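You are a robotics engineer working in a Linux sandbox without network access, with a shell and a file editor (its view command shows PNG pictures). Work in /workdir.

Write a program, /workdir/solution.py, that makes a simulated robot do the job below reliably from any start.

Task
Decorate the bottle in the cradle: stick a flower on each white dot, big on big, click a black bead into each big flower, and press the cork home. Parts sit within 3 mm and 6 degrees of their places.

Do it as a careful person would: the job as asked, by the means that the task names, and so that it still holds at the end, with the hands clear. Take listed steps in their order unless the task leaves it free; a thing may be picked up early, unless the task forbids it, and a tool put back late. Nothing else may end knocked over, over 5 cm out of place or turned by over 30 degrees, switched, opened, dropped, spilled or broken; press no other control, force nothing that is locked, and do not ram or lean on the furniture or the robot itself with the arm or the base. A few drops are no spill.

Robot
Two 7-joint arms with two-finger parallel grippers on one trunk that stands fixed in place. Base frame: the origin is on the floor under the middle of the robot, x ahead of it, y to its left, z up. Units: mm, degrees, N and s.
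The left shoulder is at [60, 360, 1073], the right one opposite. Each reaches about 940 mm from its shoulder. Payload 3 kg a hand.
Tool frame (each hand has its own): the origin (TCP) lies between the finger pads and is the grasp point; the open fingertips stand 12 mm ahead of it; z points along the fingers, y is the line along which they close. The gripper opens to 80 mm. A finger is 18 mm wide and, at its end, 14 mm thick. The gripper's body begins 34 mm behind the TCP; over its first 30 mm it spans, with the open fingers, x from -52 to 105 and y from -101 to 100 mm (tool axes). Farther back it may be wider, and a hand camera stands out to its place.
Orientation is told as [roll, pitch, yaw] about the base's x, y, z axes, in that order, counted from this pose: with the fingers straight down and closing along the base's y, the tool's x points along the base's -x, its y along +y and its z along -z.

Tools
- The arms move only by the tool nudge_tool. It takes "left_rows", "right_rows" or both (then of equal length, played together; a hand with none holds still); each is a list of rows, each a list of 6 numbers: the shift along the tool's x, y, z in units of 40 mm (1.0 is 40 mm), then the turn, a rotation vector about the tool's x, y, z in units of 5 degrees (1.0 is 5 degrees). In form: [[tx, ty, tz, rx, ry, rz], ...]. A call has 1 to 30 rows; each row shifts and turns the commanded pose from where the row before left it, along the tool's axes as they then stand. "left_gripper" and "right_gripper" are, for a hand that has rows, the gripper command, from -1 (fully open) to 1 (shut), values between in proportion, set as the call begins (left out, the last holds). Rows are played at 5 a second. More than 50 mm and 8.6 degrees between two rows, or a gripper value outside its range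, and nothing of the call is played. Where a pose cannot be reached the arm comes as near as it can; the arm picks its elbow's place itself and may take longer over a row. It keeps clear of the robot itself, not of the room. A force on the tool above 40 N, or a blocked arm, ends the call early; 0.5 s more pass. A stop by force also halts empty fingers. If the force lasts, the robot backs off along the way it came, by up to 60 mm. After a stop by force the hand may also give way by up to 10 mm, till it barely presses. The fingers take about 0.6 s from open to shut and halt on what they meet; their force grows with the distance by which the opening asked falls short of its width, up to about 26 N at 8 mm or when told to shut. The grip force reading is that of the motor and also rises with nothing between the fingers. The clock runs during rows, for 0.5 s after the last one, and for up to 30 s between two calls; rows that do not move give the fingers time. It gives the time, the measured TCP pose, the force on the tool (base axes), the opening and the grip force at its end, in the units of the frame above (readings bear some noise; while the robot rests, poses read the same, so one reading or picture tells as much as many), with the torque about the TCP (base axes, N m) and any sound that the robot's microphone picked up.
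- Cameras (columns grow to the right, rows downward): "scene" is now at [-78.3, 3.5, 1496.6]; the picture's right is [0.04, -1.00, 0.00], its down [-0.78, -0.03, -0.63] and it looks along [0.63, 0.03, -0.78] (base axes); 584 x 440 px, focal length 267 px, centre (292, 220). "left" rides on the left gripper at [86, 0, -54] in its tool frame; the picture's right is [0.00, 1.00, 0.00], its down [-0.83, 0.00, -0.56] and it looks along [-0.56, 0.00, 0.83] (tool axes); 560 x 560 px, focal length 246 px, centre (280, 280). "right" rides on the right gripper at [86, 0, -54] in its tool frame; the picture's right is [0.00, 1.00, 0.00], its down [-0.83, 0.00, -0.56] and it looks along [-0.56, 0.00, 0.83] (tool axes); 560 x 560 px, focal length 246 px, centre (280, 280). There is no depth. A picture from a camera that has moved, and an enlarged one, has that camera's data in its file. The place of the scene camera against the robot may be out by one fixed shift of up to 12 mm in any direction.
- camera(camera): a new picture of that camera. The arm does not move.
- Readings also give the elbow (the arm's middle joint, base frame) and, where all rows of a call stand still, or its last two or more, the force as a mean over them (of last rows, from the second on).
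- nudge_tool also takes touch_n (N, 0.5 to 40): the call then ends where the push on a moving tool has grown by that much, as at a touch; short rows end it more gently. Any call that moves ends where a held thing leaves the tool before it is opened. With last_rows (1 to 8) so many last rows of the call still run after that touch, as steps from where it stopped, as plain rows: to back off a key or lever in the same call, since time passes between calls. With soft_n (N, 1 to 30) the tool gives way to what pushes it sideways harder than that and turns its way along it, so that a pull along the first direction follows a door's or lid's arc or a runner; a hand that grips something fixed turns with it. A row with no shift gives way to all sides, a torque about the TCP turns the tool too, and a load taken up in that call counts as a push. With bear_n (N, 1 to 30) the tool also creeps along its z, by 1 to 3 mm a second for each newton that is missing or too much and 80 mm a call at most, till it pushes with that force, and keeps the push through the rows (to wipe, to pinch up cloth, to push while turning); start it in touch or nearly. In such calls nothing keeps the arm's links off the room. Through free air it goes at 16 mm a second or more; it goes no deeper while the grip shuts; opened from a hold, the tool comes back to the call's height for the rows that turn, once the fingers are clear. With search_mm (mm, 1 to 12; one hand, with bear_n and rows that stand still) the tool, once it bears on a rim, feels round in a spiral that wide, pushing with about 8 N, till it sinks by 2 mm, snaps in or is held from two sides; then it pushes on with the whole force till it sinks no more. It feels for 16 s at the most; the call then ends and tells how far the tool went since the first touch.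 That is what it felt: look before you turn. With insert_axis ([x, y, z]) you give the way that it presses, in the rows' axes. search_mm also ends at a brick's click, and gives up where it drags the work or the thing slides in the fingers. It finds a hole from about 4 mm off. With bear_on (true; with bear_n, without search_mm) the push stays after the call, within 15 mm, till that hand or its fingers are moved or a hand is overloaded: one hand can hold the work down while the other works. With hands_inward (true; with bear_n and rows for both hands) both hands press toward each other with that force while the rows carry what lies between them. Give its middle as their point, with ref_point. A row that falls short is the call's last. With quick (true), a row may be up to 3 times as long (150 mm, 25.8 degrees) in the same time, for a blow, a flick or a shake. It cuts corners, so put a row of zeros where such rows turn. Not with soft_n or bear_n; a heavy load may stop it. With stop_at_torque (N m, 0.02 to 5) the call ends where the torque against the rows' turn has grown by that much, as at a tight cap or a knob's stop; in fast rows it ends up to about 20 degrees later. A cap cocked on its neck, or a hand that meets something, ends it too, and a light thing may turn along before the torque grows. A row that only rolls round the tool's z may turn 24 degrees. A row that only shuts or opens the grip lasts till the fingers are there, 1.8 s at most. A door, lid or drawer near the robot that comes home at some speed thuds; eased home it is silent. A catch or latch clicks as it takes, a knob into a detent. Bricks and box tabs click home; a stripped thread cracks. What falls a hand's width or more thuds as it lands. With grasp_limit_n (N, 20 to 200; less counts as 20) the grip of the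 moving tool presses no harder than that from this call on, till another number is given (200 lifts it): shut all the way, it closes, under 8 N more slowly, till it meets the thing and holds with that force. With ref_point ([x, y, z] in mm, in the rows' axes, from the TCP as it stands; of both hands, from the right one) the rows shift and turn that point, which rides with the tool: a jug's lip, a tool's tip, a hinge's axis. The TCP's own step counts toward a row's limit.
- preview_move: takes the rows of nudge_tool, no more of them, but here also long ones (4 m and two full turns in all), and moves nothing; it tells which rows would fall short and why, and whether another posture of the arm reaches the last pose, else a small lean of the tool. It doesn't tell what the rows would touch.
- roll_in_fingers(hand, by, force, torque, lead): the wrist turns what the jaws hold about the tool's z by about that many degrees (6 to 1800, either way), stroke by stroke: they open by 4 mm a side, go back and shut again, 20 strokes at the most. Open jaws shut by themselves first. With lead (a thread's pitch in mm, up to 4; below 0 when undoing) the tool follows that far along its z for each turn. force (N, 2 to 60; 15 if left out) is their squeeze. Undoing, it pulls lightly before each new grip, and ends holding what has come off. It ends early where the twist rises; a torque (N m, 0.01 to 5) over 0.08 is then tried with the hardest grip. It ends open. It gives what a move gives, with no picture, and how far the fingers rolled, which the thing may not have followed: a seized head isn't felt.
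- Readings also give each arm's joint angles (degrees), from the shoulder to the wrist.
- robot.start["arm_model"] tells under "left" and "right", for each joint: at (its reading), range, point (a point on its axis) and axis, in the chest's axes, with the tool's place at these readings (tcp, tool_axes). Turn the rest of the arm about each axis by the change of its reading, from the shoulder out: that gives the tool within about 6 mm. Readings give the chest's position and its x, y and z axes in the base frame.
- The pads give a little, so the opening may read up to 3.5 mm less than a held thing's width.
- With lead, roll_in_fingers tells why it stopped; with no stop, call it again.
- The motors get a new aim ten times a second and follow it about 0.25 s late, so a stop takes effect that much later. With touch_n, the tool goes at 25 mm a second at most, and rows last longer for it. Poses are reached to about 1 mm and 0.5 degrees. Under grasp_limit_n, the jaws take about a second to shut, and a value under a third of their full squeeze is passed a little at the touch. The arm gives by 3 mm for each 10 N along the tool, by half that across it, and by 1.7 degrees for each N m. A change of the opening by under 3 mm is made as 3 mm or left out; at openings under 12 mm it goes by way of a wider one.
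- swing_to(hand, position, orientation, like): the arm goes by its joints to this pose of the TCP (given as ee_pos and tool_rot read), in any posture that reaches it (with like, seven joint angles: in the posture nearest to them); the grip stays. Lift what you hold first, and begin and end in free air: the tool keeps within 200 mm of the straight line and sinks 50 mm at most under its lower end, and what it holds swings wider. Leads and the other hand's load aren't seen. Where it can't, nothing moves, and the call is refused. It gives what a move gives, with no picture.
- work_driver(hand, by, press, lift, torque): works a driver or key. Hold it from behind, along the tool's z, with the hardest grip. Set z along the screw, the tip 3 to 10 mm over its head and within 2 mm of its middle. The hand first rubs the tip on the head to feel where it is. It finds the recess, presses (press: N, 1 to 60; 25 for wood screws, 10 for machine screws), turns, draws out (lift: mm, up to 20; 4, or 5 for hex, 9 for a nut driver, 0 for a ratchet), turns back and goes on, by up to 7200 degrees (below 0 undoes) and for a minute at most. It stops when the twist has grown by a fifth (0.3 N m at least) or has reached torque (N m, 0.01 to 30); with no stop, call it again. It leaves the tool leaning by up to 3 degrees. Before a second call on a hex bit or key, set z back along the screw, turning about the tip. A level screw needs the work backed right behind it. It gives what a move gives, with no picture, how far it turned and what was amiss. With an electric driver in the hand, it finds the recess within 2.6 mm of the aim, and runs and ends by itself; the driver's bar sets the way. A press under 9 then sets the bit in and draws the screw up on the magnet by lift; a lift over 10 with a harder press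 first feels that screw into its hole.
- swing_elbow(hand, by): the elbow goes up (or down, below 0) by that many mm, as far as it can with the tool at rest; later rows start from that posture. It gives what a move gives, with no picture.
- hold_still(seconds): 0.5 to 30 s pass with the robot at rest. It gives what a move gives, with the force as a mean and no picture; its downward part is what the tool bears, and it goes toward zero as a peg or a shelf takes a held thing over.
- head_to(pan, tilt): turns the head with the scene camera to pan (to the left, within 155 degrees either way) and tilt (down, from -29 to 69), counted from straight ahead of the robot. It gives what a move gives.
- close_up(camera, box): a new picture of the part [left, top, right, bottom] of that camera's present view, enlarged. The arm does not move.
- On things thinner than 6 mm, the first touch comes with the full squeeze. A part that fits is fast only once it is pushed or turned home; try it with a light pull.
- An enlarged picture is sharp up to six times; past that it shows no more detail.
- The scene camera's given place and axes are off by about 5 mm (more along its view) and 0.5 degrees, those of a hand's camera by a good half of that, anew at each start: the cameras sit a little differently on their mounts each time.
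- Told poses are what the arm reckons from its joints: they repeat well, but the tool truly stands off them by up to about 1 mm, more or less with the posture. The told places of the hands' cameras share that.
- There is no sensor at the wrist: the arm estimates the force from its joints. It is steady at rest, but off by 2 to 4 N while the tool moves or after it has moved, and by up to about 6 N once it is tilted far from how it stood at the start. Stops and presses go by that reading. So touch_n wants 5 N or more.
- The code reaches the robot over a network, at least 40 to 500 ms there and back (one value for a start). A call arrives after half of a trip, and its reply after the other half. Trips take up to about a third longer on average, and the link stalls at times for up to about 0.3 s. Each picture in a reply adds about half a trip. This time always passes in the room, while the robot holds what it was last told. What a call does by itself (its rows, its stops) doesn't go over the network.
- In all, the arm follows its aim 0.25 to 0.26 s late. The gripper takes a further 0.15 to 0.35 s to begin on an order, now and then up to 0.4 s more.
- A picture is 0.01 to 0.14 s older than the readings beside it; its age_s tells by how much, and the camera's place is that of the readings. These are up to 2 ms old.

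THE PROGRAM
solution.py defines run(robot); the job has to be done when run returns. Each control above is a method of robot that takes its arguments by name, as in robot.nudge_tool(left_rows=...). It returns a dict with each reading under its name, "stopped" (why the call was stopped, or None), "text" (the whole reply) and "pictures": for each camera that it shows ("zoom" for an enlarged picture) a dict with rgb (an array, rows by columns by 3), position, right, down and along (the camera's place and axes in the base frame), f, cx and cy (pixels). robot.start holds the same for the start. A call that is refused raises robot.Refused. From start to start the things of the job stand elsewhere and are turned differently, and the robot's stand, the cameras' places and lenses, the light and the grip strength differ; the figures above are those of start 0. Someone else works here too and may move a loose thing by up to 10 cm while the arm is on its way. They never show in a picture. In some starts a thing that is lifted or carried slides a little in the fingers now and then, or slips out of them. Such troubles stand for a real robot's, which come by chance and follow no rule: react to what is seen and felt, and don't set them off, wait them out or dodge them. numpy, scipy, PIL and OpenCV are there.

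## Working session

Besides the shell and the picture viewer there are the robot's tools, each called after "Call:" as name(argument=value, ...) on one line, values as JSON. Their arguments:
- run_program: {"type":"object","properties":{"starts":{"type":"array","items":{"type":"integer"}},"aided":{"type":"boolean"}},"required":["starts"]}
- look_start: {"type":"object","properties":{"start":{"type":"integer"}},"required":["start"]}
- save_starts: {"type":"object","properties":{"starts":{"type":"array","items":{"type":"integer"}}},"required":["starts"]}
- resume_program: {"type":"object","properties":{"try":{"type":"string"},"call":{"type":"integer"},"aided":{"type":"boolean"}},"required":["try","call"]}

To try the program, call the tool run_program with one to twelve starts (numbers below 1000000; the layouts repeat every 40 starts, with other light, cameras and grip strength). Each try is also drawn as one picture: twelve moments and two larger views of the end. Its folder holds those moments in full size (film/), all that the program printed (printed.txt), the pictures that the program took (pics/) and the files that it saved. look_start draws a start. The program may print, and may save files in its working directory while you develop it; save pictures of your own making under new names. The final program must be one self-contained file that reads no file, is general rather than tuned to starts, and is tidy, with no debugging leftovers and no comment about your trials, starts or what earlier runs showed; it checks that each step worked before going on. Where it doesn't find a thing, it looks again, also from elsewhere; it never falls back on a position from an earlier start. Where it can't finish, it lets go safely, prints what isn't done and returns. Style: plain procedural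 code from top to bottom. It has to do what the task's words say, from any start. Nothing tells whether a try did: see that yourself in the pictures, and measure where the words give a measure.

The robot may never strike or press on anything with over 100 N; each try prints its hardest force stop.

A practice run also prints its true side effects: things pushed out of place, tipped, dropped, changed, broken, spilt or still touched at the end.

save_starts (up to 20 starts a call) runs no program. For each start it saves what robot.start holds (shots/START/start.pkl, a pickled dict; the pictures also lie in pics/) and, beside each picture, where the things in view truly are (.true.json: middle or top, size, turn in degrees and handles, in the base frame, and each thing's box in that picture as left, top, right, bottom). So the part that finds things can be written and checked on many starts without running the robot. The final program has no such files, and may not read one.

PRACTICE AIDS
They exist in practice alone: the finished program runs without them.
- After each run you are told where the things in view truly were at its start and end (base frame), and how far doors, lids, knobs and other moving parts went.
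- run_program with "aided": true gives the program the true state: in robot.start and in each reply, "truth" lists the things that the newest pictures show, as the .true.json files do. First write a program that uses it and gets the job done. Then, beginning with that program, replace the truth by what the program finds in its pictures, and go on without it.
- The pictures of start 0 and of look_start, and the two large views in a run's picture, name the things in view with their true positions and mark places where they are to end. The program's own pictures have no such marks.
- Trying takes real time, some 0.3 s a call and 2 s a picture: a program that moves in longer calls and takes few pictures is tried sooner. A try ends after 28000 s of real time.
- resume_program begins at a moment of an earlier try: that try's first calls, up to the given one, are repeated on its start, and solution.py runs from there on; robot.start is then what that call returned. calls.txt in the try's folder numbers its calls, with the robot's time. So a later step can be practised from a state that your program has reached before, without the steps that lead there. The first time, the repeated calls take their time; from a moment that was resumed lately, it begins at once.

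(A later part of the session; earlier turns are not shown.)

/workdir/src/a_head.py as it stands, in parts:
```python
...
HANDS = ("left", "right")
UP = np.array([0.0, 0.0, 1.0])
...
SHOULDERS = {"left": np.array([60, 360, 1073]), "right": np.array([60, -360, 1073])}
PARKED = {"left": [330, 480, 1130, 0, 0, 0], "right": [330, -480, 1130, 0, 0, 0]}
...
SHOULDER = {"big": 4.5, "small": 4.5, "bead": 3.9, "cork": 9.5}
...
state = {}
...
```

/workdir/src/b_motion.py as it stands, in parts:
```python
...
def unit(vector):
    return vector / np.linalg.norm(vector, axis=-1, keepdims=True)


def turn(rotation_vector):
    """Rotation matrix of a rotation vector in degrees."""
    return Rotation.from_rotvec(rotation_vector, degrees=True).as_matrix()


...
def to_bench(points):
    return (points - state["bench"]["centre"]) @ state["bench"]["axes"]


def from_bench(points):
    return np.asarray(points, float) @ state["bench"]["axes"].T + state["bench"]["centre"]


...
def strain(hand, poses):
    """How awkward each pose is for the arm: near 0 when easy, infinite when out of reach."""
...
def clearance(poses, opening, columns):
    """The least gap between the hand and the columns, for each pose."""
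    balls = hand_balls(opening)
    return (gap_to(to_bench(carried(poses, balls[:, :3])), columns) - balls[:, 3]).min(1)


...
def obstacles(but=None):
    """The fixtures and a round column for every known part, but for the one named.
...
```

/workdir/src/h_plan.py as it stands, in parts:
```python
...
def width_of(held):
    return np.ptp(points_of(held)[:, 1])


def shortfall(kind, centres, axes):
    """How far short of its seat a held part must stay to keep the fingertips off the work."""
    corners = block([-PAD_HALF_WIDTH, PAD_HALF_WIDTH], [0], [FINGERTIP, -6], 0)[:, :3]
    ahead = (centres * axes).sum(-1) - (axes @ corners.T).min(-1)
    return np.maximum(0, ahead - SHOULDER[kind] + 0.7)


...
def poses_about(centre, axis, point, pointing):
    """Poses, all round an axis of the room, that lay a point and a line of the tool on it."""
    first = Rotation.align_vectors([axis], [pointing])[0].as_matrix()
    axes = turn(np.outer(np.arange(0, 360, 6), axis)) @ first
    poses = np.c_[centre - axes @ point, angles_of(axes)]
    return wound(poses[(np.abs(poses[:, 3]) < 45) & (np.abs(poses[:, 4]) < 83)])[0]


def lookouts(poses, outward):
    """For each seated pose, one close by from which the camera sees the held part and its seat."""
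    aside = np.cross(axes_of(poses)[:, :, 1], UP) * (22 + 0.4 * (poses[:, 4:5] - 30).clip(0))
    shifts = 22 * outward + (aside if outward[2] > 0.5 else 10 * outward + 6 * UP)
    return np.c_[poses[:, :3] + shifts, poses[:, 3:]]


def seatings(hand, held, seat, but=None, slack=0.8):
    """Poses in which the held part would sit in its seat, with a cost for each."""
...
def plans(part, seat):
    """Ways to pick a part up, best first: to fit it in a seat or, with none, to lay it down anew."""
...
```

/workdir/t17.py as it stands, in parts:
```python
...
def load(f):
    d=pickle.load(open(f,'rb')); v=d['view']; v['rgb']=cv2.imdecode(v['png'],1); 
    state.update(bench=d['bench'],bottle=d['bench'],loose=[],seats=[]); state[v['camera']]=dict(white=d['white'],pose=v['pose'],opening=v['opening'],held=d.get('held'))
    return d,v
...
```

```bash
cd /workdir; sed -n 732,830p runs/043_start16/log.txt | cut -c1-240; ls runs/043_start16 | head -20
```

```text
SEAT bead [31. -5. 31.] try 0 t 3045
   parked left [ 32 -67 -38 149 -35  92  14]
  fit p332 bead [ 63 -49 -16] tilt 139 m 0.13 err [  48.3 -121.4    0.4] tt 90
    x right 0 [ 699 -111  856    0    0   60] [696 -83 963   0  30 100] [148 -82 -98  89 -81  82  -4] right hand would fall short: row 3 (row 3: joint 1 at its end (1 is at the shoulder); short by 28.0 mm and 12.0 degrees; another posture o
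    x right 90 [ 699 -111  856    0    0   60] [696 -83 963   0  30 100] [148 -82 -98  89 -81  82  -4] right hand would fall short: row 5 (row 5: joint 1 at its end (1 is at the shoulder); short by 17.0 mm and 0.0 degrees; another posture o
    x right 200 [ 699 -111  856    0    0   60] [696 -83 963   0  30 100] [148 -82 -98  89 -81  82  -4] right hand would fall short: row 7 (row 7: joint 1 at its end (1 is at the shoulder); short by 17.0 mm and 0.0 degrees; another posture 
    x right -100 [ 699 -111  856    0    0   60] [696 -83 963   0  30 100] [148 -82 -98  89 -81  82  -4] right hand would fall short: row 2, 3, 4, 5, 6 (row 2: joint 1 at its end (1 is at the shoulder); short by 23.0 mm and 0.0 degrees; ano
   parked right [ 52 -83 -44 146 -46 108  29]
  fit p335 bead [ -61 -100  -15] tilt 86 m 0.83 err [ 0.5  0.3 -0.1] tt 90
  plan left [646  23 783   0 -10 -41] op 17 cost 3.1 c [-5.4 -0.   9.1]
  hover p337 bead [-60 -99 -16] tilt 90 m 0.81 err [ 1.2 -0.3 -0.2] tt 90
   at grip [ 0.5  0.1 -0.1  0.   0.1  0.1]
  held p338 bead [ 32 -47  58] tilt 0 m 0.65 err [ 0.7  0.4 -1. ] tt 0 c [-4.9  0.3  9.2] d [0.2 0.3 0.2] dang 0.3
  hole p339 big [31 -5 26] tilt 0 m 0.66 err [ 1.4  0.8 -0.2] tt 0 off [-0.78  0.02  0.  ] r 2.84 seen 1.0
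   in [-0.1 -0.1  0.5 -1.2  0.  -1.3] [ 737.  -73.  833.    0.   80. -180.] height 1.8
   TRUE bead [-0.1 -0.6  4.7] tilt 1 yaw -169.0
   press pose [ 750.8  -76.3  847.2    0.    15.  -210. ]
     push 0.0 [751.4 -76.9 848.2] [-0.2  0.2  1.3] False
     push 0.2 [751.  -76.9 848. ] [-1.   0.3  4.9] False
     push 0.4 [751.3 -77.  847.8] [-0.6 -0.7  9.2] False
     push 0.7 [751.3 -76.9 847.5] [-0.2 -0.8 11.3] False
     push 1.0 [751.6 -77.2 847.2] [-1.3 -0.3 15.5] False
     push 1.1 [751.8 -77.3 847.1] [-3.6  1.2 20.3] False
     push 1.2 [751.7 -77.4 847. ] [-2.9  1.6 24.3] False
     push 1.2 [751.8 -77.3 847. ] [-3.6  0.7 26.8] False
     push 1.2 [752.  -77.5 847. ] [-4.5  2.5 28.6] False
   SOUND heard: snap snap
   pressed -0.8 True
  check p341 [-1.1  2.1  0. ] yaw 0.7 misfit 0.35 paint 0.99 left [  10   38   23   94  -42   25 -141]
   TRUE bottle [ 1.1 -1.2  0.5] tilt 90 yaw 0.0
   seat p341 big [-16 -20  26] tilt 1 m 0.74 err [ 0.  -0.4 -0.2] tt 0 off [-0.6  0.3]
   seat p341 big [-1 25 26] tilt 0 m 0.88 err [ 0.9  0.  -0.2] tt 0 off [ 0.4 -0. ]
   seat p341 big [32 -5 26] tilt 1 m 0.74 err [ 0.8  0.3 -0.1] tt 0 off [0.6 0.6]
   seat p341 small [47 31 26] tilt 2 m 0.68 err [ 0.8 -0.8 -0.1] tt 0 off [1.  1.3]
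   seat p341 small [ 67 -23  26] tilt 1 m 0.43 err [ 0.8 -0.5 -0.1] tt 0 off [0.1 0.3]
   seat p341 small [79 10 26] tilt 1 m 0.60 err [ 0.6  0.  -0.1] tt 0 off [ 0.7 -0.2]
   seat p341 bead [32 -5 36] tilt 0 m 0.78 err [ 0.7  0.1 -0.7] tt 0 off [ 0.2 -0.2]
SEAT big [31. -6. 22.] try 0 t 3123
   press pose [ 750.6  -76.6  847.2    0.    15.  -210. ]
     push 0.0 [750.9 -76.8 847. ] [-1.5  0.7  0.5] False
     push 0.1 [751.  -76.8 846.9] [-2.4  1.4  4.7] False
     push 0.2 [750.9 -76.8 846.8] [-1.2  1.3  8.5] False
     push 0.3 [751.  -76.8 846.7] [-2.5  0.8 12.7] False
     push 0.3 [751.1 -76.8 846.7] [-3.   1.1 14.2] False
     push 0.3 [751.1 -76.9 846.7] [-4.3  1.8 17.2] False
   pressed -0.5
  check p342 [-1.1  2.2  0. ] yaw 0.7 misfit 0.35 paint 0.99 left [  10   38   23   94  -42   25 -141]
   TRUE bottle [ 1.1 -0.3  0.5] tilt 90 yaw 0.0
   seat p342 big [-16 -20  26] tilt 1 m 0.74 err [ 0.1 -0.4 -0.3] tt 0 off [-0.6  0.3]
   seat p342 big [-1 25 26] tilt 0 m 0.88 err [ 1.   0.1 -0.2] tt 0 off [ 0.4 -0.1]
   seat p342 big [32 -5 26] tilt 1 m 0.74 err [ 0.9  0.3 -0.2] tt 0 off [0.6 0.6]
   seat p342 small [47 31 26] tilt 2 m 0.69 err [ 1.   0.3 -0.1] tt 0 off [1.  1.3]
   seat p342 small [ 66 -23  26] tilt 1 m 0.44 err [ 0.9 -0.4 -0.1] tt 0 off [0.  0.3]
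   seat p342 small [79 11 26] tilt 1 m 0.63 err [ 0.7  0.  -0.1] tt 0 off [ 0.8 -0.2]
   seat p342 bead [32 -5 36] tilt 0 m 0.78 err [ 0.9  0.1 -0.7] tt 0 off [ 0.3 -0.2]
SEAT bead [-15. -20.  31.] try 0 t 3154
  fit p344 bead [-236   45  -15] tilt 89 m 0.84 err [0.4 0.2 0.6] tt 90
  fit p347 cork [-227    5   -5] tilt 90 m 0.82 err [ 0.9 -0.2  0.3] tt 90
  stage left [ 796  194  782    0   -5 -191] op 19 cost 3.5 c [ 0.2 -0.   7.1]
  hover p348 bead [-236   44  -16] tilt 90 m 0.82 err [ 0.3  0.2 -0.1] tt 90
   at grip [-0.3  0.   0.4  0.   0.  -0.1]
  fit p350 bead [-59 -99 -16] tilt 87 m 0.86 err [ 1.1 -0.4 -0.1] tt 90
  plan right [646  20 783   0 -10 -22] op 17 cost 3.6 c [-5.4  0.   9.1]
   parked left [ 21 -61 -33 151 -28  86   6]
  hover p352 bead [-59 -98 -15] tilt 90 m 0.80 err [ 1.5 -0.7 -0.4] tt 90
   at grip [-0.7 -0.1  0.4  0.   0.1 -0.2]
    x right 0 [646  19 808   0 -10 -22] [683 -11 854   0  80 162] [ 163  -81 -105   90  -91   76   95] right hand would fall short: row 2, 3, 4, 5, 6, 7, 8, 9, 10, 11 (row 2: joint 1 at its end (1 is at the shoulder); short by 4.0 mm and 14
    x right 90 [646  19 808   0 -10 -22] [683 -11 854   0  80 162] [ 163  -81 -105   90  -91   76   95] right hand would fall short: row 5, 6, 7, 8, 9, 10, 11, 12, 13 (row 5: joint 1 at its end (1 is at the shoulder); short by 5.0 mm and 22
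    x right 200 [646  19 808   0 -10 -22] [683 -11 854   0  80 162] [ 163  -81 -105   90  -91   76   95] right hand would fall short: row 6, 7, 8, 9, 13 (row 6: joint 1 at its end (1 is at the shoulder); short by 4.0 mm and 16.0 degrees; an
    x right -100 [646  19 808   0 -10 -22] [683 -11 854   0  80 162] [ 163  -81 -105   90  -91   76   95] right hand would fall short: row 2, 3, 4, 5, 6, 7, 8, 9, 10, 11, 12, 13, 14, 15 (row 2: joint 1 at its end (1 is at the shoulder); sho
    x right 0 [646  19 808   0 -10 -22] [684  -6 854   0  80 156] [ 163  -81 -105   90  -91   76   95] right hand would fall short: row 2, 3, 4, 5, 6, 7, 8, 9, 10 (row 2: joint 1, 2 at its end (1 is at the shoulder); short by 6.0 mm and 18.
    x right 90 [646  19 808   0 -10 -22] [684  -6 854   0  80 156] [ 163  -81 -105   90  -91   76   95] right hand would fall short: row 4, 5, 6, 7, 8, 9, 10, 11, 12 (row 4: joint 1 at its end (1 is at the shoulder); short by 2.0 mm and 8.0
    x right 200 [646  19 808   0 -10 -22] [684  -6 854   0  80 156] [ 163  -81 -105   90  -91   76   95] right hand would fall short: row 5, 6, 7, 8, 9, 10, 11, 12 (row 5: joint 1 at its end (1 is at the shoulder); short by 2.0 mm and 6.0 d
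    x right -100 [646  19 808   0 -10 -22] [684  -6 854   0  80 156] [ 163  -81 -105   90  -91   76   95] right hand would fall short: row 2, 3, 4, 5, 6, 7, 8, 9, 10, 11, 12, 13, 14 (row 2: joint 1 at its end (1 is at the shoulder); short b
    x right 0 [646  19 808   0 -10 -22] [687  -1 854   0  80 150] [ 163  -81 -105   90  -91   76   95] right hand would fall short: row 2, 3, 4, 5, 6, 7, 8, 9, 10 (row 2: joint 1 at its end (1 is at the shoulder); short by 6.0 mm and 18.0 d
    x right 90 [646  19 808   0 -10 -22] [687  -1 854   0  80 150] [ 163  -81 -105   90  -91   76   95] right hand would fall short: row 4, 5, 6, 7, 8, 9, 10, 11, 12 (row 4: joint 1 at its end (1 is at the shoulder); short by 2.0 mm and 8.0
    x right 200 [646  19 808   0 -10 -22] [687  -1 854   0  80 150] [ 163  -81 -105   90  -91   76   95] right hand would fall short: row 5, 6, 7, 8, 9, 10, 11, 12 (row 5: joint 1 at its end (1 is at the shoulder); short by 2.0 mm and 8.0 d
    x right -100 [646  19 808   0 -10 -22] [687  -1 854   0  80 150] [ 163  -81 -105   90  -91   76   95] right hand would fall short: row 2, 3, 4, 5, 6, 7, 8, 9, 10, 11, 12, 13, 14 (row 2: joint 1 at its end (1 is at the shoulder); short b
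    x right 0 [646  19 808   0 -10 -22] [690   3 854   0  80 144] [ 163  -81 -105   90  -91   76   95] right hand would fall short: row 2, 3, 4, 5, 6, 7, 8, 9, 10 (row 2: joint 1 at its end (1 is at the shoulder); short by 7.0 mm and 19.0 d
    x right 90 [646  19 808   0 -10 -22] [690   3 854   0  80 144] [ 163  -81 -105   90  -91   76   95] right hand would fall short: row 4, 5, 6, 7, 8, 9, 10, 11, 12 (row 4: joint 1 at its end (1 is at the shoulder); short by 2.0 mm and 8.0
    x right 200 [646  19 808   0 -10 -22] [690   3 854   0  80 144] [ 163  -81 -105   90  -91   76   95] right hand would fall short: row 5, 6, 7, 8, 9, 10, 11, 12 (row 5: joint 1 at its end (1 is at the shoulder); short by 2.0 mm and 8.0 d
    x right -100 [646  19 808   0 -10 -22] [690   3 854   0  80 144] [ 163  -81 -105   90  -91   76   95] right hand would fall short: row 2, 3, 4, 5, 6, 7, 8, 9, 10, 11, 12, 13, 14 (row 2: joint 1 at its end (1 is at the shoulder); short b
    x right 0 [646  19 808   0 -10 -22] [681 -16 854   0  80 168] [ 163  -81 -105   90  -91   76   95] right hand would fall short: row 2, 3, 4, 5, 6, 7, 8, 9, 10, 11 (row 2: joint 1 at its end (1 is at the shoulder); short by 4.0 mm and 13
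    x right 90 [646  19 808   0 -10 -22] [681 -16 854   0  80 168] [ 163  -81 -105   90  -91   76   95] right hand would fall short: row 5, 6, 7, 8, 9, 10, 11, 12, 13 (row 5: joint 1 at its end (1 is at the shoulder); short by 6.0 mm and 22
    x right 200 [646  19 808   0 -10 -22] [681 -16 854   0  80 168] [ 163  -81 -105   90  -91   76   95] right hand would fall short: row 6, 7 (row 6: joint 1 at its end (1 is at the shoulder); short by 2.0 mm and 12.0 degrees; another post
    x right -100 [646  19 808   0 -10 -22] [681 -16 854   0  80 168] [ 163  -81 -105   90  -91   76   95] right hand would fall short: row 2, 3, 4, 5, 6, 7, 8, 9, 10, 11, 12, 13, 14, 15 (row 2: joint 1 at its end (1 is at the shoulder); sho
    x right 0 [646  19 808   0 -10 -22] [693   7 854   0  80 138] [ 163  -81 -105   90  -91   76   95] right hand would fall short: row 2, 3, 4, 5, 6, 7, 8, 9, 10 (row 2: joint 1 at its end (1 is at the shoulder); short by 7.0 mm and 18.0 d
    x right 90 [646  19 808   0 -10 -22] [693   7 854   0  80 138] [ 163  -81 -105   90  -91   76   95] right hand would fall short: row 4, 5, 6, 7, 8, 9, 10, 11, 12 (row 4: joint 1 at its end (1 is at the shoulder); short by 2.0 mm and 8.0
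    x right 200 [646  19 808   0 -10 -22] [693   7 854   0  80 138] [ 163  -81 -105   90  -91   76   95] right hand would fall short: row 5, 6, 7, 8, 9, 10, 11, 12 (row 5: joint 1 at its end (1 is at the shoulder); short by 2.0 mm and 9.0 d
    x right -100 [646  19 808   0 -10 -22] [693   7 854   0  80 138] [ 163  -81 -105   90  -91   76   95] right hand would fall short: row 2, 3, 4, 5, 6, 7, 8, 9, 10, 11, 12, 13 (row 2: joint 1 at its end (1 is at the shoulder); short by 81
    x right 0 [646  19 808   0 -10 -22] [680 -21 854   0  80 174] [ 163  -81 -105   90  -91   76   95] right hand would fall short: row 2, 3, 4, 5, 6, 7, 8, 9, 10, 11 (row 2: joint 1 at its end (1 is at the shoulder); short by 4.0 mm and 13
    x right 90 [646  19 808   0 -10 -22] [680 -21 854   0  80 174] [ 163  -81 -105   90  -91   76   95] right hand would fall short: row 5, 6, 7, 8, 9, 10, 11, 12, 13 (row 5: joint 1 at its end (1 is at the shoulder); short by 6.0 mm and 22
  held p353 bead [-21 -61  57] tilt 0 m 0.66 err [-0.1 -0.4 -0.9] tt 0 c [-5.9 -0.1  9.5] d [ 0.  -0.1 -0. ] dang 0.7
  hole p354 big [-15 -18  26] tilt 1 m 0.86 err [ 1.2 -0.6 -1.1] tt 0 off [-0.8   0.09  0.  ] r 2.84 seen 1.0
   in [ 0.   0.3  2.1 -0.  -0.1  0.1] [723. -26. 832.   0.  80. 174.] height 2.4
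   TRUE bead [-0.5 -0.4  5.6] tilt 0 yaw -177.0
    x right 0 [723 -25 859   0  80 174] [732 -26 858   0  -6 182] [ 162  -71 -120  106 -162   80  -58] right hand would fall short: row 5, 6, 7 (row 5: joint 1 at its end (1 is at the shoulder); short by 1.0 mm and 8.0 degrees; another post
    x right 90 [723 -25 859   0  80 174] [732 -26 858   0  -6 182] [ 162  -71 -120  106 -162   80  -58] right hand would fall short: row 6, 7 (row 6: joint 1 at its end (1 is at the shoulder); short by 24.0 mm and 0.0 degrees; another postu
    x right 200 [723 -25 859   0  80 174] [732 -26 858   0  -6 182] [ 162  -71 -120  106 -162   80  -58] right hand would fall short: row 8, 9 (row 8: joint 1 at its end (1 is at the shoulder); short by 23.0 mm and 0.0 degrees; another post
calls.txt
d_022_held.pkl
d_024_contact.pkl
d_025_contact.pkl
d_027_check.pkl
d_036_held.pkl
d_038_contact.pkl
d_040_check.pkl
d_047_held.pkl
d_049_contact.pkl
d_051_check.pkl
d_056_held.pkl
d_058_contact.pkl
d_060_check.pkl
d_065_held.pkl
d_067_contact.pkl
d_068_contact.pkl
d_070_check.pkl
d_073_held.pkl
d_075_contact.pkl
```

```bash
cd /workdir; cat t22.py | head -40; ls runs/043_start16 | grep check | head -20; ls shots | head -50
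```

```text
import pickle,re,glob,sys,numpy as np
src=''.join(open(f).read() for f in sorted(glob.glob('src/[a-j]_*.py')))
exec(src)
class R: pass
r=R(); r.start=pickle.load(open('shots/31/start.pkl','rb')); state['robot']=r
state['bench']={'centre':np.array([850,57,791.]),'axes':turn(UP*-90)}
m=r.start['arm_model']['left']; print(np.array(m['range']).T, m['at']); print(np.round(m['point'])); print(np.round(m['tcp']))
s2=src[src.index('def strain'):src.index('def block')].replace('def strain','def solve').replace('return np.where(fine, 12 / slack.clip(1), np.inf)','return joints,points,np.abs(error).max(1)')
exec(s2)
def show(hand,poses,tag):
    J,P,E=solve(hand,np.array(poses,float))
    for p,j,pp,e in zip(poses,J,P,E): print(tag,hand,np.round(p).astype(int),j.round().astype(int),'d46 %.0f %.0f'%(np.linalg.norm(pp[4]-pp[1]),np.linalg.norm(pp[6]-pp[1])),'%.3f'%e)
L=open('runs/036_start31/log.txt').read()
X=re.findall(r'x (left|right) 0 \[[^\]]*\] \[([^\]]*)\].*?\(row \d+: ([^;]*); short by ([\d.]+)',L)
print(len(X))
for h,g,why,by in X[::9]: show(h,[[float(x) for x in g.split()]],why[:18]+' '+by)
for h,g in re.findall(r'(?:plan|stage) (left|right) \[([^\]]*)\]',L)[::3]: show(h,[[float(x) for x in g.split()]],'plan')
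d_027_check.pkl
d_040_check.pkl
d_051_check.pkl
d_060_check.pkl
d_070_check.pkl
d_079_check.pkl
d_088_check.pkl
d_113_check.pkl
d_141_check.pkl
d_172_check.pkl
d_203_check.pkl
d_234_check.pkl
d_265_check.pkl
d_296_check.pkl
d_327_check.pkl
d_341_check.pkl
d_342_check.pkl
d_356_check.pkl
d_357_check.pkl
d_364_check.pkl
0
1
10
11
12
13
14
15
16
17
18
19
2
20
21
22
23
24
25
26
27
28
29
3
30
31
32
33
34
35
36
37
38
39
4
5
6
7
8
9
```

```bash
cd /workdir; cat > t23.py <<'E'
import pickle,re,glob,sys,numpy as np
src=''.join(open(f).read() for f in sorted(glob.glob('src/[a-j]_*.py')))
exec(src)
class R: pass
r=R(); r.start=pickle.load(open('shots/16/start.pkl','rb')); state['robot']=r
D=pickle.load(open('runs/043_start16/d_113_check.pkl','rb'))
state.update(bench=D['bench'],bottle=D['bottle'],seats=D['seats'],loose=[],tried=[],hands=list(HANDS))
for h in HANDS: state[h]={'pose':np.array(PARKED[h],float),'held':None}
for s in state['seats']:
    if s['part']: print(s['kind'],to_bench(s['part']['centre']).round(1),s['part'].get('sure'))
held={'kind':'bead','centre':np.array([-5.4,0,9.1]),'axes':turn([0,-10,0])@turn([0,90,0])}
for lean in (-10,0,10,-20,-30,-35,20):
  for sg in (1,-1):
    held['axes']=turn([0,lean,0])@turn([0,90*sg,0]); held['centre']=np.array([5.4*sg,0,9.1])
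    out=[]
    for seat in state['seats'][6:9]:
      for h in HANDS:
        p,c=seatings(h,held,seat)
        out.append('%s %d/%d %.1f'%(h[0],np.isfinite(c).sum(),len(c),c.min(initial=np.inf)))
    print(lean,sg,held['axes'][:,2].round(2),out)
E
python3 t23.py
```

```text
big [-15.9 -20.1  26.4] 9
big [-1.2 25.1 26.4] 9
big [31.7 -5.2 26.4] 9
small [47.  31.1 26.5] 9
small [ 66.8 -23.5  26.5] 9
small [79.1 10.5 26.5] 9
-10 1 [0.98 0.   0.17] ['l 0/0 inf', 'r 0/0 inf', 'l 0/0 inf', 'r 0/0 inf', 'l 0/0 inf', 'r 0/0 inf']
-10 -1 [-0.98  0.   -0.17] ['l 0/91 inf', 'r 0/91 inf', 'l 0/91 inf', 'r 0/91 inf', 'l 0/91 inf', 'r 0/91 inf']
0 1 [1. 0. 0.] ['l 0/0 inf', 'r 0/0 inf', 'l 0/0 inf', 'r 0/0 inf', 'l 0/0 inf', 'r 0/0 inf']
0 -1 [-1.  0.  0.] ['l 0/0 inf', 'r 0/0 inf', 'l 0/0 inf', 'r 0/0 inf', 'l 0/0 inf', 'r 0/0 inf']
10 1 [ 0.98  0.   -0.17] ['l 0/91 inf', 'r 0/91 inf', 'l 5/91 1.3', 'r 4/91 1.4', 'l 10/91 1.2', 'r 12/91 1.2']
10 -1 [-0.98  0.    0.17] ['l 0/0 inf', 'r 0/0 inf', 'l 0/0 inf', 'r 0/0 inf', 'l 0/0 inf', 'r 0/0 inf']
-20 1 [0.94 0.   0.34] ['l 0/0 inf', 'r 0/0 inf', 'l 0/0 inf', 'r 0/0 inf', 'l 0/0 inf', 'r 0/0 inf']
-20 -1 [-0.94  0.   -0.34] ['l 0/91 inf', 'r 0/91 inf', 'l 0/91 inf', 'r 0/91 inf', 'l 0/91 inf', 'r 0/91 inf']
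-30 1 [0.87 0.   0.5 ] ['l 0/0 inf', 'r 0/0 inf', 'l 0/0 inf', 'r 0/0 inf', 'l 0/0 inf', 'r 0/0 inf']
-30 -1 [-0.87  0.   -0.5 ] ['l 0/91 inf', 'r 0/91 inf', 'l 0/91 inf', 'r 0/91 inf', 'l 0/91 inf', 'r 0/91 inf']
-35 1 [0.82 0.   0.57] ['l 0/0 inf', 'r 0/0 inf', 'l 0/0 inf', 'r 0/0 inf', 'l 0/0 inf', 'r 0/0 inf']
-35 -1 [-0.82  0.   -0.57] ['l 15/91 1.3', 'r 1/91 2.5', 'l 19/91 1.3', 'r 14/91 1.1', 'l 23/91 1.4', 'r 4/91 1.8']
20 1 [ 0.94  0.   -0.34] ['l 0/91 inf', 'r 0/91 inf', 'l 10/91 1.3', 'r 6/91 1.1', 'l 17/91 1.1', 'r 13/91 1.1']
20 -1 [-0.94  0.    0.34] ['l 0/0 inf', 'r 0/0 inf', 'l 0/0 inf', 'r 0/0 inf', 'l 0/0 inf', 'r 0/0 inf']
```

```bash
cd /workdir; cat >> t23.py <<'E'
print()
seat=state['seats'][6]
print(seat['centre'].round(1), to_bench(seat['centre']).round(1))
for lean in (10,20,30):
    sg=1
    held['axes']=turn([0,lean,0])@turn([0,90*sg,0]); held['centre']=np.array([5.4*sg,0,9.1])
    kind, pointing = held["kind"], unit(held["axes"][:, 2] * [1, 0, 1])
    short = shortfall(kind, held["centre"], pointing)
    outward = seat["axes"][:, 2]
    poses = poses_about(seat["centre"] + outward * (SHOULDER[kind] + short), outward, held["centre"], pointing)
    cl=clearance(poses+np.r_[0.8*outward,0,0,0],width_of(held)+4,obstacles())
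    print('lean',lean,'short',short)
    for h in HANDS:
        s=strain(h,poses); s2=strain(h,lookouts(poses,outward))
        print(h,' '.join('%d:%.1f/%.1f/%.1f'%(p[5],c,a,b) for p,c,a,b in zip(poses,cl,s,s2) if c>-1))
E
python3 t23.py | tail -12
```

```text
20 -1 [-0.94  0.    0.34] ['l 0/0 inf', 'r 0/0 inf', 'l 0/0 inf', 'r 0/0 inf', 'l 0/0 inf', 'r 0/0 inf']

[776.1 -40.7 821.5] [-1.2 25.1 30.9]
lean 10 short 11.484811358609894
left 47:0.6/inf/inf
right 47:0.6/inf/inf
lean 20 short 11.32343215496152
left 5:1.4/inf/inf 11:1.4/inf/inf 17:1.4/inf/inf 23:1.4/inf/inf 29:1.4/inf/inf 35:1.4/inf/inf 41:1.4/inf/inf 47:1.4/inf/inf 53:1.4/inf/inf 59:1.4/inf/inf 66:1.4/inf/inf 72:1.4/inf/inf -6:1.4/inf/inf
right 5:1.4/inf/inf 11:1.4/inf/inf 17:1.4/inf/inf 23:1.4/inf/inf 29:1.4/inf/inf 35:1.4/inf/inf 41:1.4/inf/inf 47:1.4/inf/inf 53:1.4/inf/inf 59:1.4/inf/inf 66:1.4/inf/inf 72:1.4/inf/inf -6:1.4/inf/inf
lean 30 short 10.720765814495918
left 0:0.7/inf/inf 6:1.4/inf/inf 12:1.4/inf/inf 18:1.4/inf/inf 24:1.4/inf/inf 30:1.4/inf/inf 36:1.4/inf/inf 42:1.4/inf/inf 48:1.4/inf/inf 54:1.4/inf/inf 60:1.4/inf/inf 66:1.4/inf/inf 72:1.4/inf/inf 78:1.4/inf/1.2 84:0.0/0.7/0.5 90:0.0/0.5/0.4 96:0.0/0.4/0.3 102:0.0/0.3/0.3 108:0.0/0.3/0.3 114:0.0/0.3/0.3 120:0.0/0.3/0.3 126:0.0/0.3/0.3 132:-0.6/0.4/0.3 174:-0.8/1.4/0.6 -179:0.4/0.3/0.2 -173:-0.8/0.3/0.2 -11:1.4/inf/inf -5:1.4/inf/inf -269:0.0/inf/inf -263:0.0/inf/inf -257:0.0/inf/inf -251:0.0/inf/inf -245:0.0/inf/inf -239:0.0/inf/inf -233:0.0/inf/0.7 -227:-0.6/0.6/0.5 -185:-0.8/0.3/0.3 180:0.4/inf/1.7 186:-0.8/inf/inf
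right 0:0.7/inf/inf 6:1.4/inf/inf 12:1.4/inf/inf 18:1.4/inf/inf 24:1.4/inf/inf 30:1.4/inf/inf 36:1.4/inf/inf 42:1.4/inf/inf 48:1.4/inf/inf 54:1.4/inf/inf 60:1.4/inf/inf 66:1.4/inf/inf 72:1.4/inf/inf 78:1.4/inf/inf 84:0.0/inf/inf 90:0.0/inf/inf 96:0.0/inf/inf 102:0.0/inf/inf 108:0.0/inf/inf 114:0.0/inf/inf 120:0.0/inf/inf 126:0.0/0.7/0.7 132:-0.6/0.5/0.4 174:-0.8/0.2/0.2 -179:0.4/0.6/0.7 -173:-0.8/0.8/0.9 -11:1.4/inf/inf -5:1.4/inf/inf -269:0.0/inf/inf -263:0.0/inf/inf -257:0.0/inf/inf -251:0.0/inf/inf -245:0.0/inf/inf -239:0.0/inf/inf -233:0.0/inf/inf -227:-0.6/inf/inf -185:-0.8/1.1/0.8 180:0.4/0.3/0.3 186:-0.8/0.4/0.4
```

```bash
cd /workdir; cat > t24.py <<'E'
import pickle,re,glob,sys,json,numpy as np
src=''.join(open(f).read() for f in sorted(glob.glob('src/[a-j]_*.py')))
exec(src)
class R: pass
DOTS=[('big',-14.3,-21.6),('big',-0.3,23.3),('big',31.8,-7.5),('small',46.6,27.3),('small',66.6,-25.7),('small',79.1,8.4)]
def setup(n,shift=(0,0,0)):
    r=R(); r.start=pickle.load(open('shots/%d/start.pkl'%n,'rb')); state['robot']=r
    T=json.load(open(glob.glob('shots/%d/pics/*scene.true.json'%n)[0]))
    T=T['things'] if isinstance(T,dict) and 'things' in T else T
    b=[t for t in T if t['name']=='stem-painted bottle'][0]
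    bench={'kind':'bottle','centre':np.array(b['centre'])+shift,'axes':turn(UP*(b['yaw']-90))}
    state.update(bench=bench,bottle=bench,loose=[],tried=[],hands=list(HANDS))
    for h in HANDS: state[h]={'pose':np.array(PARKED[h],float),'held':None}
    seats=[{'kind':k,'centre':from_bench([u,v,22]),'axes':np.eye(3),'hands':list(HANDS),'part':{'kind':k,'centre':from_bench([u,v,26.5]),'axes':np.eye(3),'sure':9,'match':1}} for k,u,v in DOTS]
    beads=[{'kind':'bead','under':s,'hands':list(HANDS),'axes':np.eye(3),'centre':s['centre']+UP*9,'part':None} for s in seats[:3]]
    beads.sort(key=lambda seat: -to_bench(seat["centre"])[1])
    state['seats']=seats+beads
    return bench,beads
if __name__=='__main__':
  for n in map(int,sys.argv[1:]):
    bench,beads=setup(n)
    out=[]
    for seat in beads:
        way=unit((SHOULDERS['left']-from_bench([-60,-100,-16]))*[1,1,0])
        part={'kind':'bead','centre':from_bench([-60,-100,-16.2]),'axes':np.c_[UP,np.cross(way,UP),way],'sure':9,'match':1}
        state['loose']=[part]
        P=plans(part,seat)
        out.append(' '.join('%s%d:%.1f'%(p['hand'][0],p['pose'][4],p['cost']) for p in P[:3]) or 'NONE')
        seat['part']={'kind':'bead','centre':seat['centre']+UP*3.9,'axes':np.eye(3),'sure':9,'match':1}
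    print(n,bench['centre'].round(),round(np.degrees(np.arctan2(*bench['axes'][1::-1,0]))),' | '.join(out),flush=True)
E
time (python3 t24.py $(seq 0 19) > /tmp/a.txt & python3 t24.py $(seq 20 39) > /tmp/b.txt; wait); cat /tmp/a.txt /tmp/b.txt
```

```text
0 [560.  76. 791.] -45 l-15:4.4 l-20:5.6 l-15:5.8 | l-10:3.6 l-15:4.4 r-10:4.7 | l-10:3.6 r-10:4.0 l-15:4.4
1 [596.  41. 791.] -45 l-15:4.4 l-20:5.5 l-15:5.8 | l-10:3.7 r-10:4.4 l-15:4.5 | l-10:3.6 r-10:4.0 l-15:4.4
20 [560.   6. 791.] -45 l-15:5.8 l-20:6.9 r-15:7.1 | l-10:3.7 r-10:4.6 l-10:5.1 | l-10:3.7 r-10:4.3 l-10:5.0
21 [525.  41. 791.] -45 l-15:5.9 l-20:7.1 r-15:7.3 | l-10:3.7 r-10:4.9 l-10:5.1 | l-10:3.7 r-10:4.3 l-10:5.0
22 [560.  76. 791.] -45 l-15:4.4 l-20:5.6 l-15:5.8 | l-10:3.6 l-15:4.4 r-10:4.6 | l-10:3.6 r-10:4.0 l-15:4.4
23 [550.  57. 791.] -90 l-15:4.5 l-20:5.8 l-15:5.9 | l-10:3.9 r-10:4.0 l-15:4.6 | l-10:3.9 r-10:3.9 l-15:4.6
24 [700. 207. 791.] -90 l-15:5.9 l-20:6.3 l-15:7.3 | l-10:4.0 l-15:4.5 l-10:5.4 | l-10:3.6 l-15:4.3 l-10:5.0
25 [596. -30. 791.] -45 l-15:5.8 r-15:6.8 l-20:6.9 | l-10:3.8 r-10:4.4 l-10:5.1 | l-10:3.7 r-10:4.3 l-10:5.0
26 [631. -65. 791.] -45 l-15:5.8 r-15:6.8 l-20:6.9 | l-10:4.0 r-10:4.3 l-10:5.3 | l-10:3.7 r-10:4.2 l-10:5.0
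27 [700.   7. 791.] -90 l-15:6.2 l-20:6.6 l-25:7.3 | l-10:3.7 r-10:3.9 l-15:4.4 | l-10:3.6 r-10:3.7 l-15:4.4
28 [631.   6. 791.] -45 l-15:4.4 l-20:5.4 l-15:5.8 | l-10:3.7 r-10:4.3 l-15:4.6 | l-10:3.6 r-10:4.1 l-15:4.5
29 [631.  76. 791.] -45 l-15:4.3 l-20:5.5 l-15:5.7 | l-10:3.6 r-10:4.3 l-15:4.4 | l-10:3.5 r-10:3.9 l-15:4.4
30 [560.  76. 791.] -45 l-15:4.4 l-20:5.6 l-15:5.8 | l-10:3.6 l-15:4.4 r-10:4.8 | l-10:3.6 r-10:4.2 l-15:4.4
31 [850.  57. 791.] -90 NONE | l-10:3.9 l-15:4.6 l-10:5.3 | l-10:3.7 l-15:4.5 l-10:5.2
32 [560.   5. 791.] -45 l-15:5.8 l-20:6.9 r-15:7.0 | l-10:3.7 r-10:4.6 l-10:5.1 | l-10:3.7 r-10:4.3 l-10:5.0
33 [550.  57. 791.] -90 l-15:4.5 l-20:5.8 l-15:5.9 | l-10:3.9 r-10:3.9 l-15:4.6 | r-10:3.8 l-10:3.9 l-15:4.7
34 [525.  41. 791.] -45 l-15:5.9 l-20:7.1 r-15:7.1 | l-10:3.7 r-10:4.8 l-10:5.1 | l-10:3.7 r-10:4.2 l-10:5.0
35 [700.   7. 791.] -90 l-15:6.2 l-20:6.6 l-25:7.3 | l-10:3.7 r-10:3.8 l-15:4.4 | l-10:3.6 r-10:3.7 l-15:4.4
36 [600.   7. 791.] -90 l-15:4.4 l-20:5.6 l-15:5.9 | l-10:3.7 r-10:3.9 l-15:4.4 | l-10:3.6 r-10:3.7 l-15:4.4
37 [631. -65. 791.] -45 l-15:5.8 r-15:6.7 l-20:6.9 | l-10:4.0 r-10:4.2 l-10:5.3 | l-10:3.7 r-10:4.1 l-10:5.0
38 [525. 112. 791.] -45 l-15:4.5 l-20:5.9 l-15:5.9 | l-10:3.7 l-15:4.5 l-10:5.1 | l-10:3.7 r-10:4.0 l-15:4.5
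39 [800. -93. 791.] -90 NONE | r-10:4.0 l-10:4.2 r-15:4.5 | r-10:3.7 l-10:3.9 r-15:4.5Traceback (most recent call last):
  File "/workdir/t24.py", line 21, in <module>
    bench,beads=setup(n)
                ~~~~~^^^
  File "/workdir/t24.py", line 10, in setup
    b=[t for t in T if t['name']=='stem-painted bottle'][0]
      ~~~~~~~~~~~~~~~~~~~~~~~~~~~~~~~~~~~~~~~~~~~~~~~~~~^^^
IndexError: list index out of range

real	0m36.936s
user	0m38.497s
sys	0m0.197s
```

```bash
cd /workdir; cat runs/043_start24/out.txt; grep -n "left the tool" runs/043_start24/log.txt; L=$(grep -n "left the tool" runs/043_start24/log.txt | head -1 | cut -d: -f1); sed -n $((L-25)),$((L+30))p runs/043_start24/log.txt | cut -c1-220
```

```text
! fill: the right arm was stopped: stopped in row 15 (right hand): the held thing left the tool; t
! put_aside: the bead is not between the fingers
! fill: the bead cannot be gripped where it lies
! fill: the bead cannot be gripped where it lies
swing left [-142   71  139  148  -38   96   18] away False
! fill: no loose bead was found
swing left [-138   75  138  148  -41   99   21] away False
! fill: no loose bead was found
swing left [ 118   58 -152  152   24   83  -49] away False
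! fill: the bead cannot be gripped where it lies
! fill: no loose bead was found
! fill: the bead cannot be gripped where it lies
shifted big [-1.1 -0.1]
HOME 1111111101 tries [1, 1, 2, 1, 1, 1, 1, 1, 8, 1] real 2527
FINAL bi 3.1 z26 t0, bi 0.2 z26 t0, bi 2.6 z26 t0, sm 1.9 z26 t0, sm 0.9 z26 t0, sm 1.0 z26 t0, be 2.6 z34 t0, be 923.7 z-785 t90, be 3.1 z34 t0, cork [-104.    -0.2    0. ] t90 y180
TILT None stopped in row 15 (left hand): the held thing left the tool; the commanded pose is now the measured one [58, 58, 58, 58, 58, 58, 32] big v-9 HELD, big v-22 HELD, big v21 HELD, small v-24 HELD, small v28 HELD, small v9 HELD
260:   STOP stopped in row 15 (right hand): the held thing left the tool; the commanded pose is now the measured one
261:the right arm was stopped: stopped in row 15 (right hand): the held thing left the tool; the commanded pose is now the measured one
262:# ! fill: the right arm was stopped: stopped in row 15 (right hand): the held thing left the tool; t
571:   STOP stopped in row 15 (left hand): the held thing left the tool; the commanded pose is now the measured one
572:# TILT None stopped in row 15 (left hand): the held thing left the tool; the commanded pose is now the measured one [58, 58, 58, 58, 58, 58, 32] big v-9 HELD, big v-22 HELD, big v21 HELD, small v-24 HELD, small v28 HELD, small v9 HELD
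     push 0.1 [695.  174.8 845.2] [-5.1  1.6 18.4] False
   pressed -0.5
  check p99 [-0.2  2.2  0. ] yaw 0.4 misfit 0.32 paint 0.99 left [-19  20  36 120 -62  32 -96]
   TRUE bottle [ 0.8 -0.2  0. ] tilt 90 yaw 0.0
   seat p99 big [-14 -19  26] tilt 2 m 0.70 err [-0.5  0.2  0.2] tt 0 off [0.3 0.6]
   seat p99 big [ 0 23 26] tilt 0 m 0.81 err [-0.7 -0.2  0.2] tt 0 off [ 0.1 -1.6]
   seat p99 big [32 -7 26] tilt 1 m 0.70 err [ 0.4 -0.1  0.3] tt 0 off [-0.4 -0.8]
   seat p99 small [48 30 26] tilt 1 m 0.66 err [0.1 0.2 0.4] tt 0 off [0.6 0.6]
   seat p99 small [ 67 -22  26] tilt 1 m 0.42 err [-0.1 -0.7  0.4] tt 0 off [-0.1  1.3]
   seat p99 small [79 11 26] tilt 1 m 0.57 err [ 0.1 -0.5  0.4] tt 0 off [-0.1  0.3]
   seat p99 bead [ 0 23 36] tilt 0 m 0.86 err [-0.7 -0.2 -0.3] tt 0 off [ 0.5 -0.1]
   seat p99 bead [32 -7 36] tilt 0 m 0.68 err [ 0.2 -0.2 -0.3] tt 0 off [-0.7 -1.5]
SEAT bead [-12. -20.  31.] try 0 t 802
  fit p101 bead [-177   14  -14] tilt 87 m 0.82 err [-0.6 -0.1  1.6] tt 90
  fit p104 cork [-226    6   -5] tilt 89 m 0.67 err [0.2 0.1 0.7] tt 90
  stage left [711 384 782   0  -5 -72] op 21 cost 5.7 c [0.2 2.  6.9]
  hover p105 bead [-176   14  -16] tilt 90 m 0.83 err [-0.4 -0.7  0.4] tt 90
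   at grip [-0.1 -0.   0.1  0.   0.1 -0.2]
  fit p107 bead [ 119 -102  -16] tilt 89 m 0.81 err [ 0.6 -0.1  0.1] tt 90
  plan right [593  91 783   0 -10 -31] op 17 cost 4.1 c [-5.4  0.   9.2]
   parked left [-20 -50  -3 152  -2  77 -22]
  hover p109 bead [ 120 -102  -16] tilt 90 m 0.80 err [0.6 0.1 0. ] tt 90
   at grip [ 0.2 -0.2 -0.2  0.3  0.3 -0.1]
    x right 0 [593  91 808   0 -10 -31] [632 213 855   0  80 192] [ 32  46  11  92 -26  42  90] right hand would fall short: row 5, 6, 7, 8, 9, 10, 11, 12, 13 (row 5: the arm is stretched; short by 11.0 mm and 17.0 degre
   SOUND heard: thud thud
   STOP stopped in row 15 (right hand): the held thing left the tool; the commanded pose is now the measured one
the right arm was stopped: stopped in row 15 (right hand): the held thing left the tool; the commanded pose is now the measured one
# ! fill: the right arm was stopped: stopped in row 15 (right hand): the held thing left the tool; t
the bead is not between the fingers
# ! put_aside: the bead is not between the fingers
   parked right [-15 -49  -7 152  -6  78 -18]
  check p110 [0.9 2.  0. ] yaw 0.1 misfit 0.57 paint 1.00 right [  28   50   23   72  -46   39 -130]
   TRUE bottle [ 1.5 -0.1  0.3] tilt 90 yaw 0.0
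   seat p110 big [-13 -20  26] tilt 2 m 0.79 err [-0.8  1.4 -0.2] tt 0 off [-0.1  0.4]
   seat p110 big [ 1 23 26] tilt 0 m 0.87 err [-0.7  0.8 -0.1] tt 0 off [-0.4 -1.6]
   seat p110 big [33 -7 26] tilt 1 m 0.81 err [ 0.1  0.8 -0. ] tt 0 off [-0.6 -1. ]
   seat p110 small [49 30 26] tilt 1 m 0.67 err [0.  0.9 0.1] tt 0 off [0.5 0.7]
   seat p110 small [ 68 -23  26] tilt 1 m 0.45 err [-0.6 -0.1  0.1] tt 0 off [0.  1.1]
   seat p110 small [80 10 26] tilt 1 m 0.58 err [-0.2  0.1  0.1] tt 0 off [-0.   0.4]
   seat p110 bead [ 1 23 36] tilt 1 m 0.86 err [-0.7  0.9 -0.6] tt 0 off [-0. -0.]
   seat p110 bead [33 -7 36] tilt 1 m 0.74 err [-0.1  0.6 -0.6] tt 0 off [-0.8 -1.6]
   parked right [ -9 -50 -12 153  -9  77 -15]
SEAT bead [-13. -19.  31.] try 1 t 891
   parked left [ -9 -51 -11 152  -9  78 -14]
   parked right [  0 -52 -18 152 -14  80  -8]
  fit p115 bead [156  96 -19] tilt 85 m 0.31 err [ 103.2 -122.1  -53.1] tt 0
   parked left [-22 -50  -2 152  -1  77 -22]
   parked right [  7 -54 -23 151 -19  81  -4]
   parked left [  4 -54 -22 152 -18  80  -6]
   parked right [ 15 -58 -29 151 -24  84   2]
  fit p125 bead [86 12 30] tilt 118 m 0.36 err [ 19.6 -56.   -2.8] tt 0
   parked left [-12 -51  -9 152  -7  78 -17]
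   parked right [ -3 -52 -16 152 -12  79 -10]
  fit p142 bead [90 51 -9] tilt 147 m 0.35 err [ 59.3 -56.8 -41.6] tt 0
  fit p144 bead [-19  48 -18] tilt 87 m 0.51 err [ 22.3  19.5 -52.1] tt 0
the bead cannot be gripped where it lies
```

```bash
cd /workdir; head -c 1500 runs/043_start24/calls.txt; echo; grep -n "left the tool" runs/043_start24/calls.txt | cut -c1-400; grep -l "left the tool" runs/*/log.txt runs/*/printed.txt 2>/dev/null; grep -h -B3 "STOP.*left the tool" runs/0[0-4]*/log.txt | cut -c1-200 | head -120
```

```text
1 0.1 s preview_move
2 3.1 s nudge_tool
3 3.2 s preview_move
4 6.2 s nudge_tool
5 6.3 s camera
6 6.5 s close_up
7 6.9 s preview_move
8 10.5 s nudge_tool
9 10.6 s close_up
10 10.9 s preview_move
11 15.1 s nudge_tool
12 15.2 s close_up
13 15.4 s preview_move
14 18.4 s nudge_tool
15 18.5 s close_up
16 18.8 s preview_move
17 21.2 s nudge_tool
18 21.3 s close_up
19 23.5 s nudge_tool
20 23.6 s close_up
21 24.5 s preview_move
22 28.9 s nudge_tool
23 29.0 s preview_move
24 35.2 s nudge_tool
25 35.4 s close_up
26 35.6 s preview_move
27 35.7 s preview_move
28 41.3 s nudge_tool
29 41.4 s close_up
30 41.7 s preview_move
31 43.9 s nudge_tool
32 44.0 s close_up
33 44.2 s preview_move
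34 46.4 s nudge_tool
35 46.5 s close_up
36 48.8 s nudge_tool
37 48.9 s close_up
38 49.7 s preview_move
39 49.9 s preview_move
40 56.2 s nudge_tool
41 58.2 s nudge_tool
42 58.3 s close_up
43 58.7 s preview_move
44 64.9 s nudge_tool
45 66.9 s nudge_tool
46 67.0 s preview_move
47 70.1 s nudge_tool
48 70.2 s close_up
49 70.6 s preview_move
50 72.6 s nudge_tool
51 72.7 s close_up
52 73.0 s preview_move
53 76.0 s nudge_tool
54 76.1 s close_up
55 76.5 s preview_move
56 81.1 s nudge_tool
57 81.2 s preview_move
58 84.6 s nudge_tool
59 84.7 s close_up
60 85.0 s preview_move
61 89.0 s nudge_tool
62 89.2 s preview_move
63 93.2 s nudge_tool
64 93.3 s close_up
65 93.6 s preview_move
66 96.8 s nudge_tool
67 96.9 s close_up
68 98.2 s preview_move
69 100.2 s nudge_tool
70 100.3 s close_up
71 103.0 s preview_move
72 106.0 s nud
runs/034_start24/log.txt
runs/043_start24/log.txt
  hover p38 big [300  58 -17] tilt 0 m 0.88 err [ 0.8 -0.8  0.4] tt 0
   at grip [ 0.   0.2 -0.3 -0.2 -0.3  0. ]
   SOUND heard: thud thud
   STOP stopped in row 9 (left hand): the held thing left the tool; the commanded pose is now the measured one
--
   at grip [ 0.2 -0.2 -0.2  0.3  0.3 -0.1]
    x right 0 [593  91 808   0 -10 -31] [632 213 855   0  80 192] [ 32  46  11  92 -26  42  90] right hand would fall short: row 5, 6, 7, 8, 9, 10, 11, 12, 13 (row 5: the arm is stretched; short by 11
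   SOUND heard: thud thud
   STOP stopped in row 15 (right hand): the held thing left the tool; the commanded pose is now the measured one
--
40 None 35.2 [700. 233. 916.   0.  10. -89.] [699. 232. 915.  -0.  10. -89.] [ 2.2 10.5  6.4]
50 None 35.2 [700. 208. 942.   0.  15. -89.] [700. 207. 938.   0.  15. -89.] [ 0.2 11.8 10.8]
60 None 35.2 [700. 179. 961.   0.  20. -89.] [700. 179. 957.  -0.  20. -89.] [-1.8 15.  19. ]
   STOP stopped in row 15 (left hand): the held thing left the tool; the commanded pose is now the measured one
```

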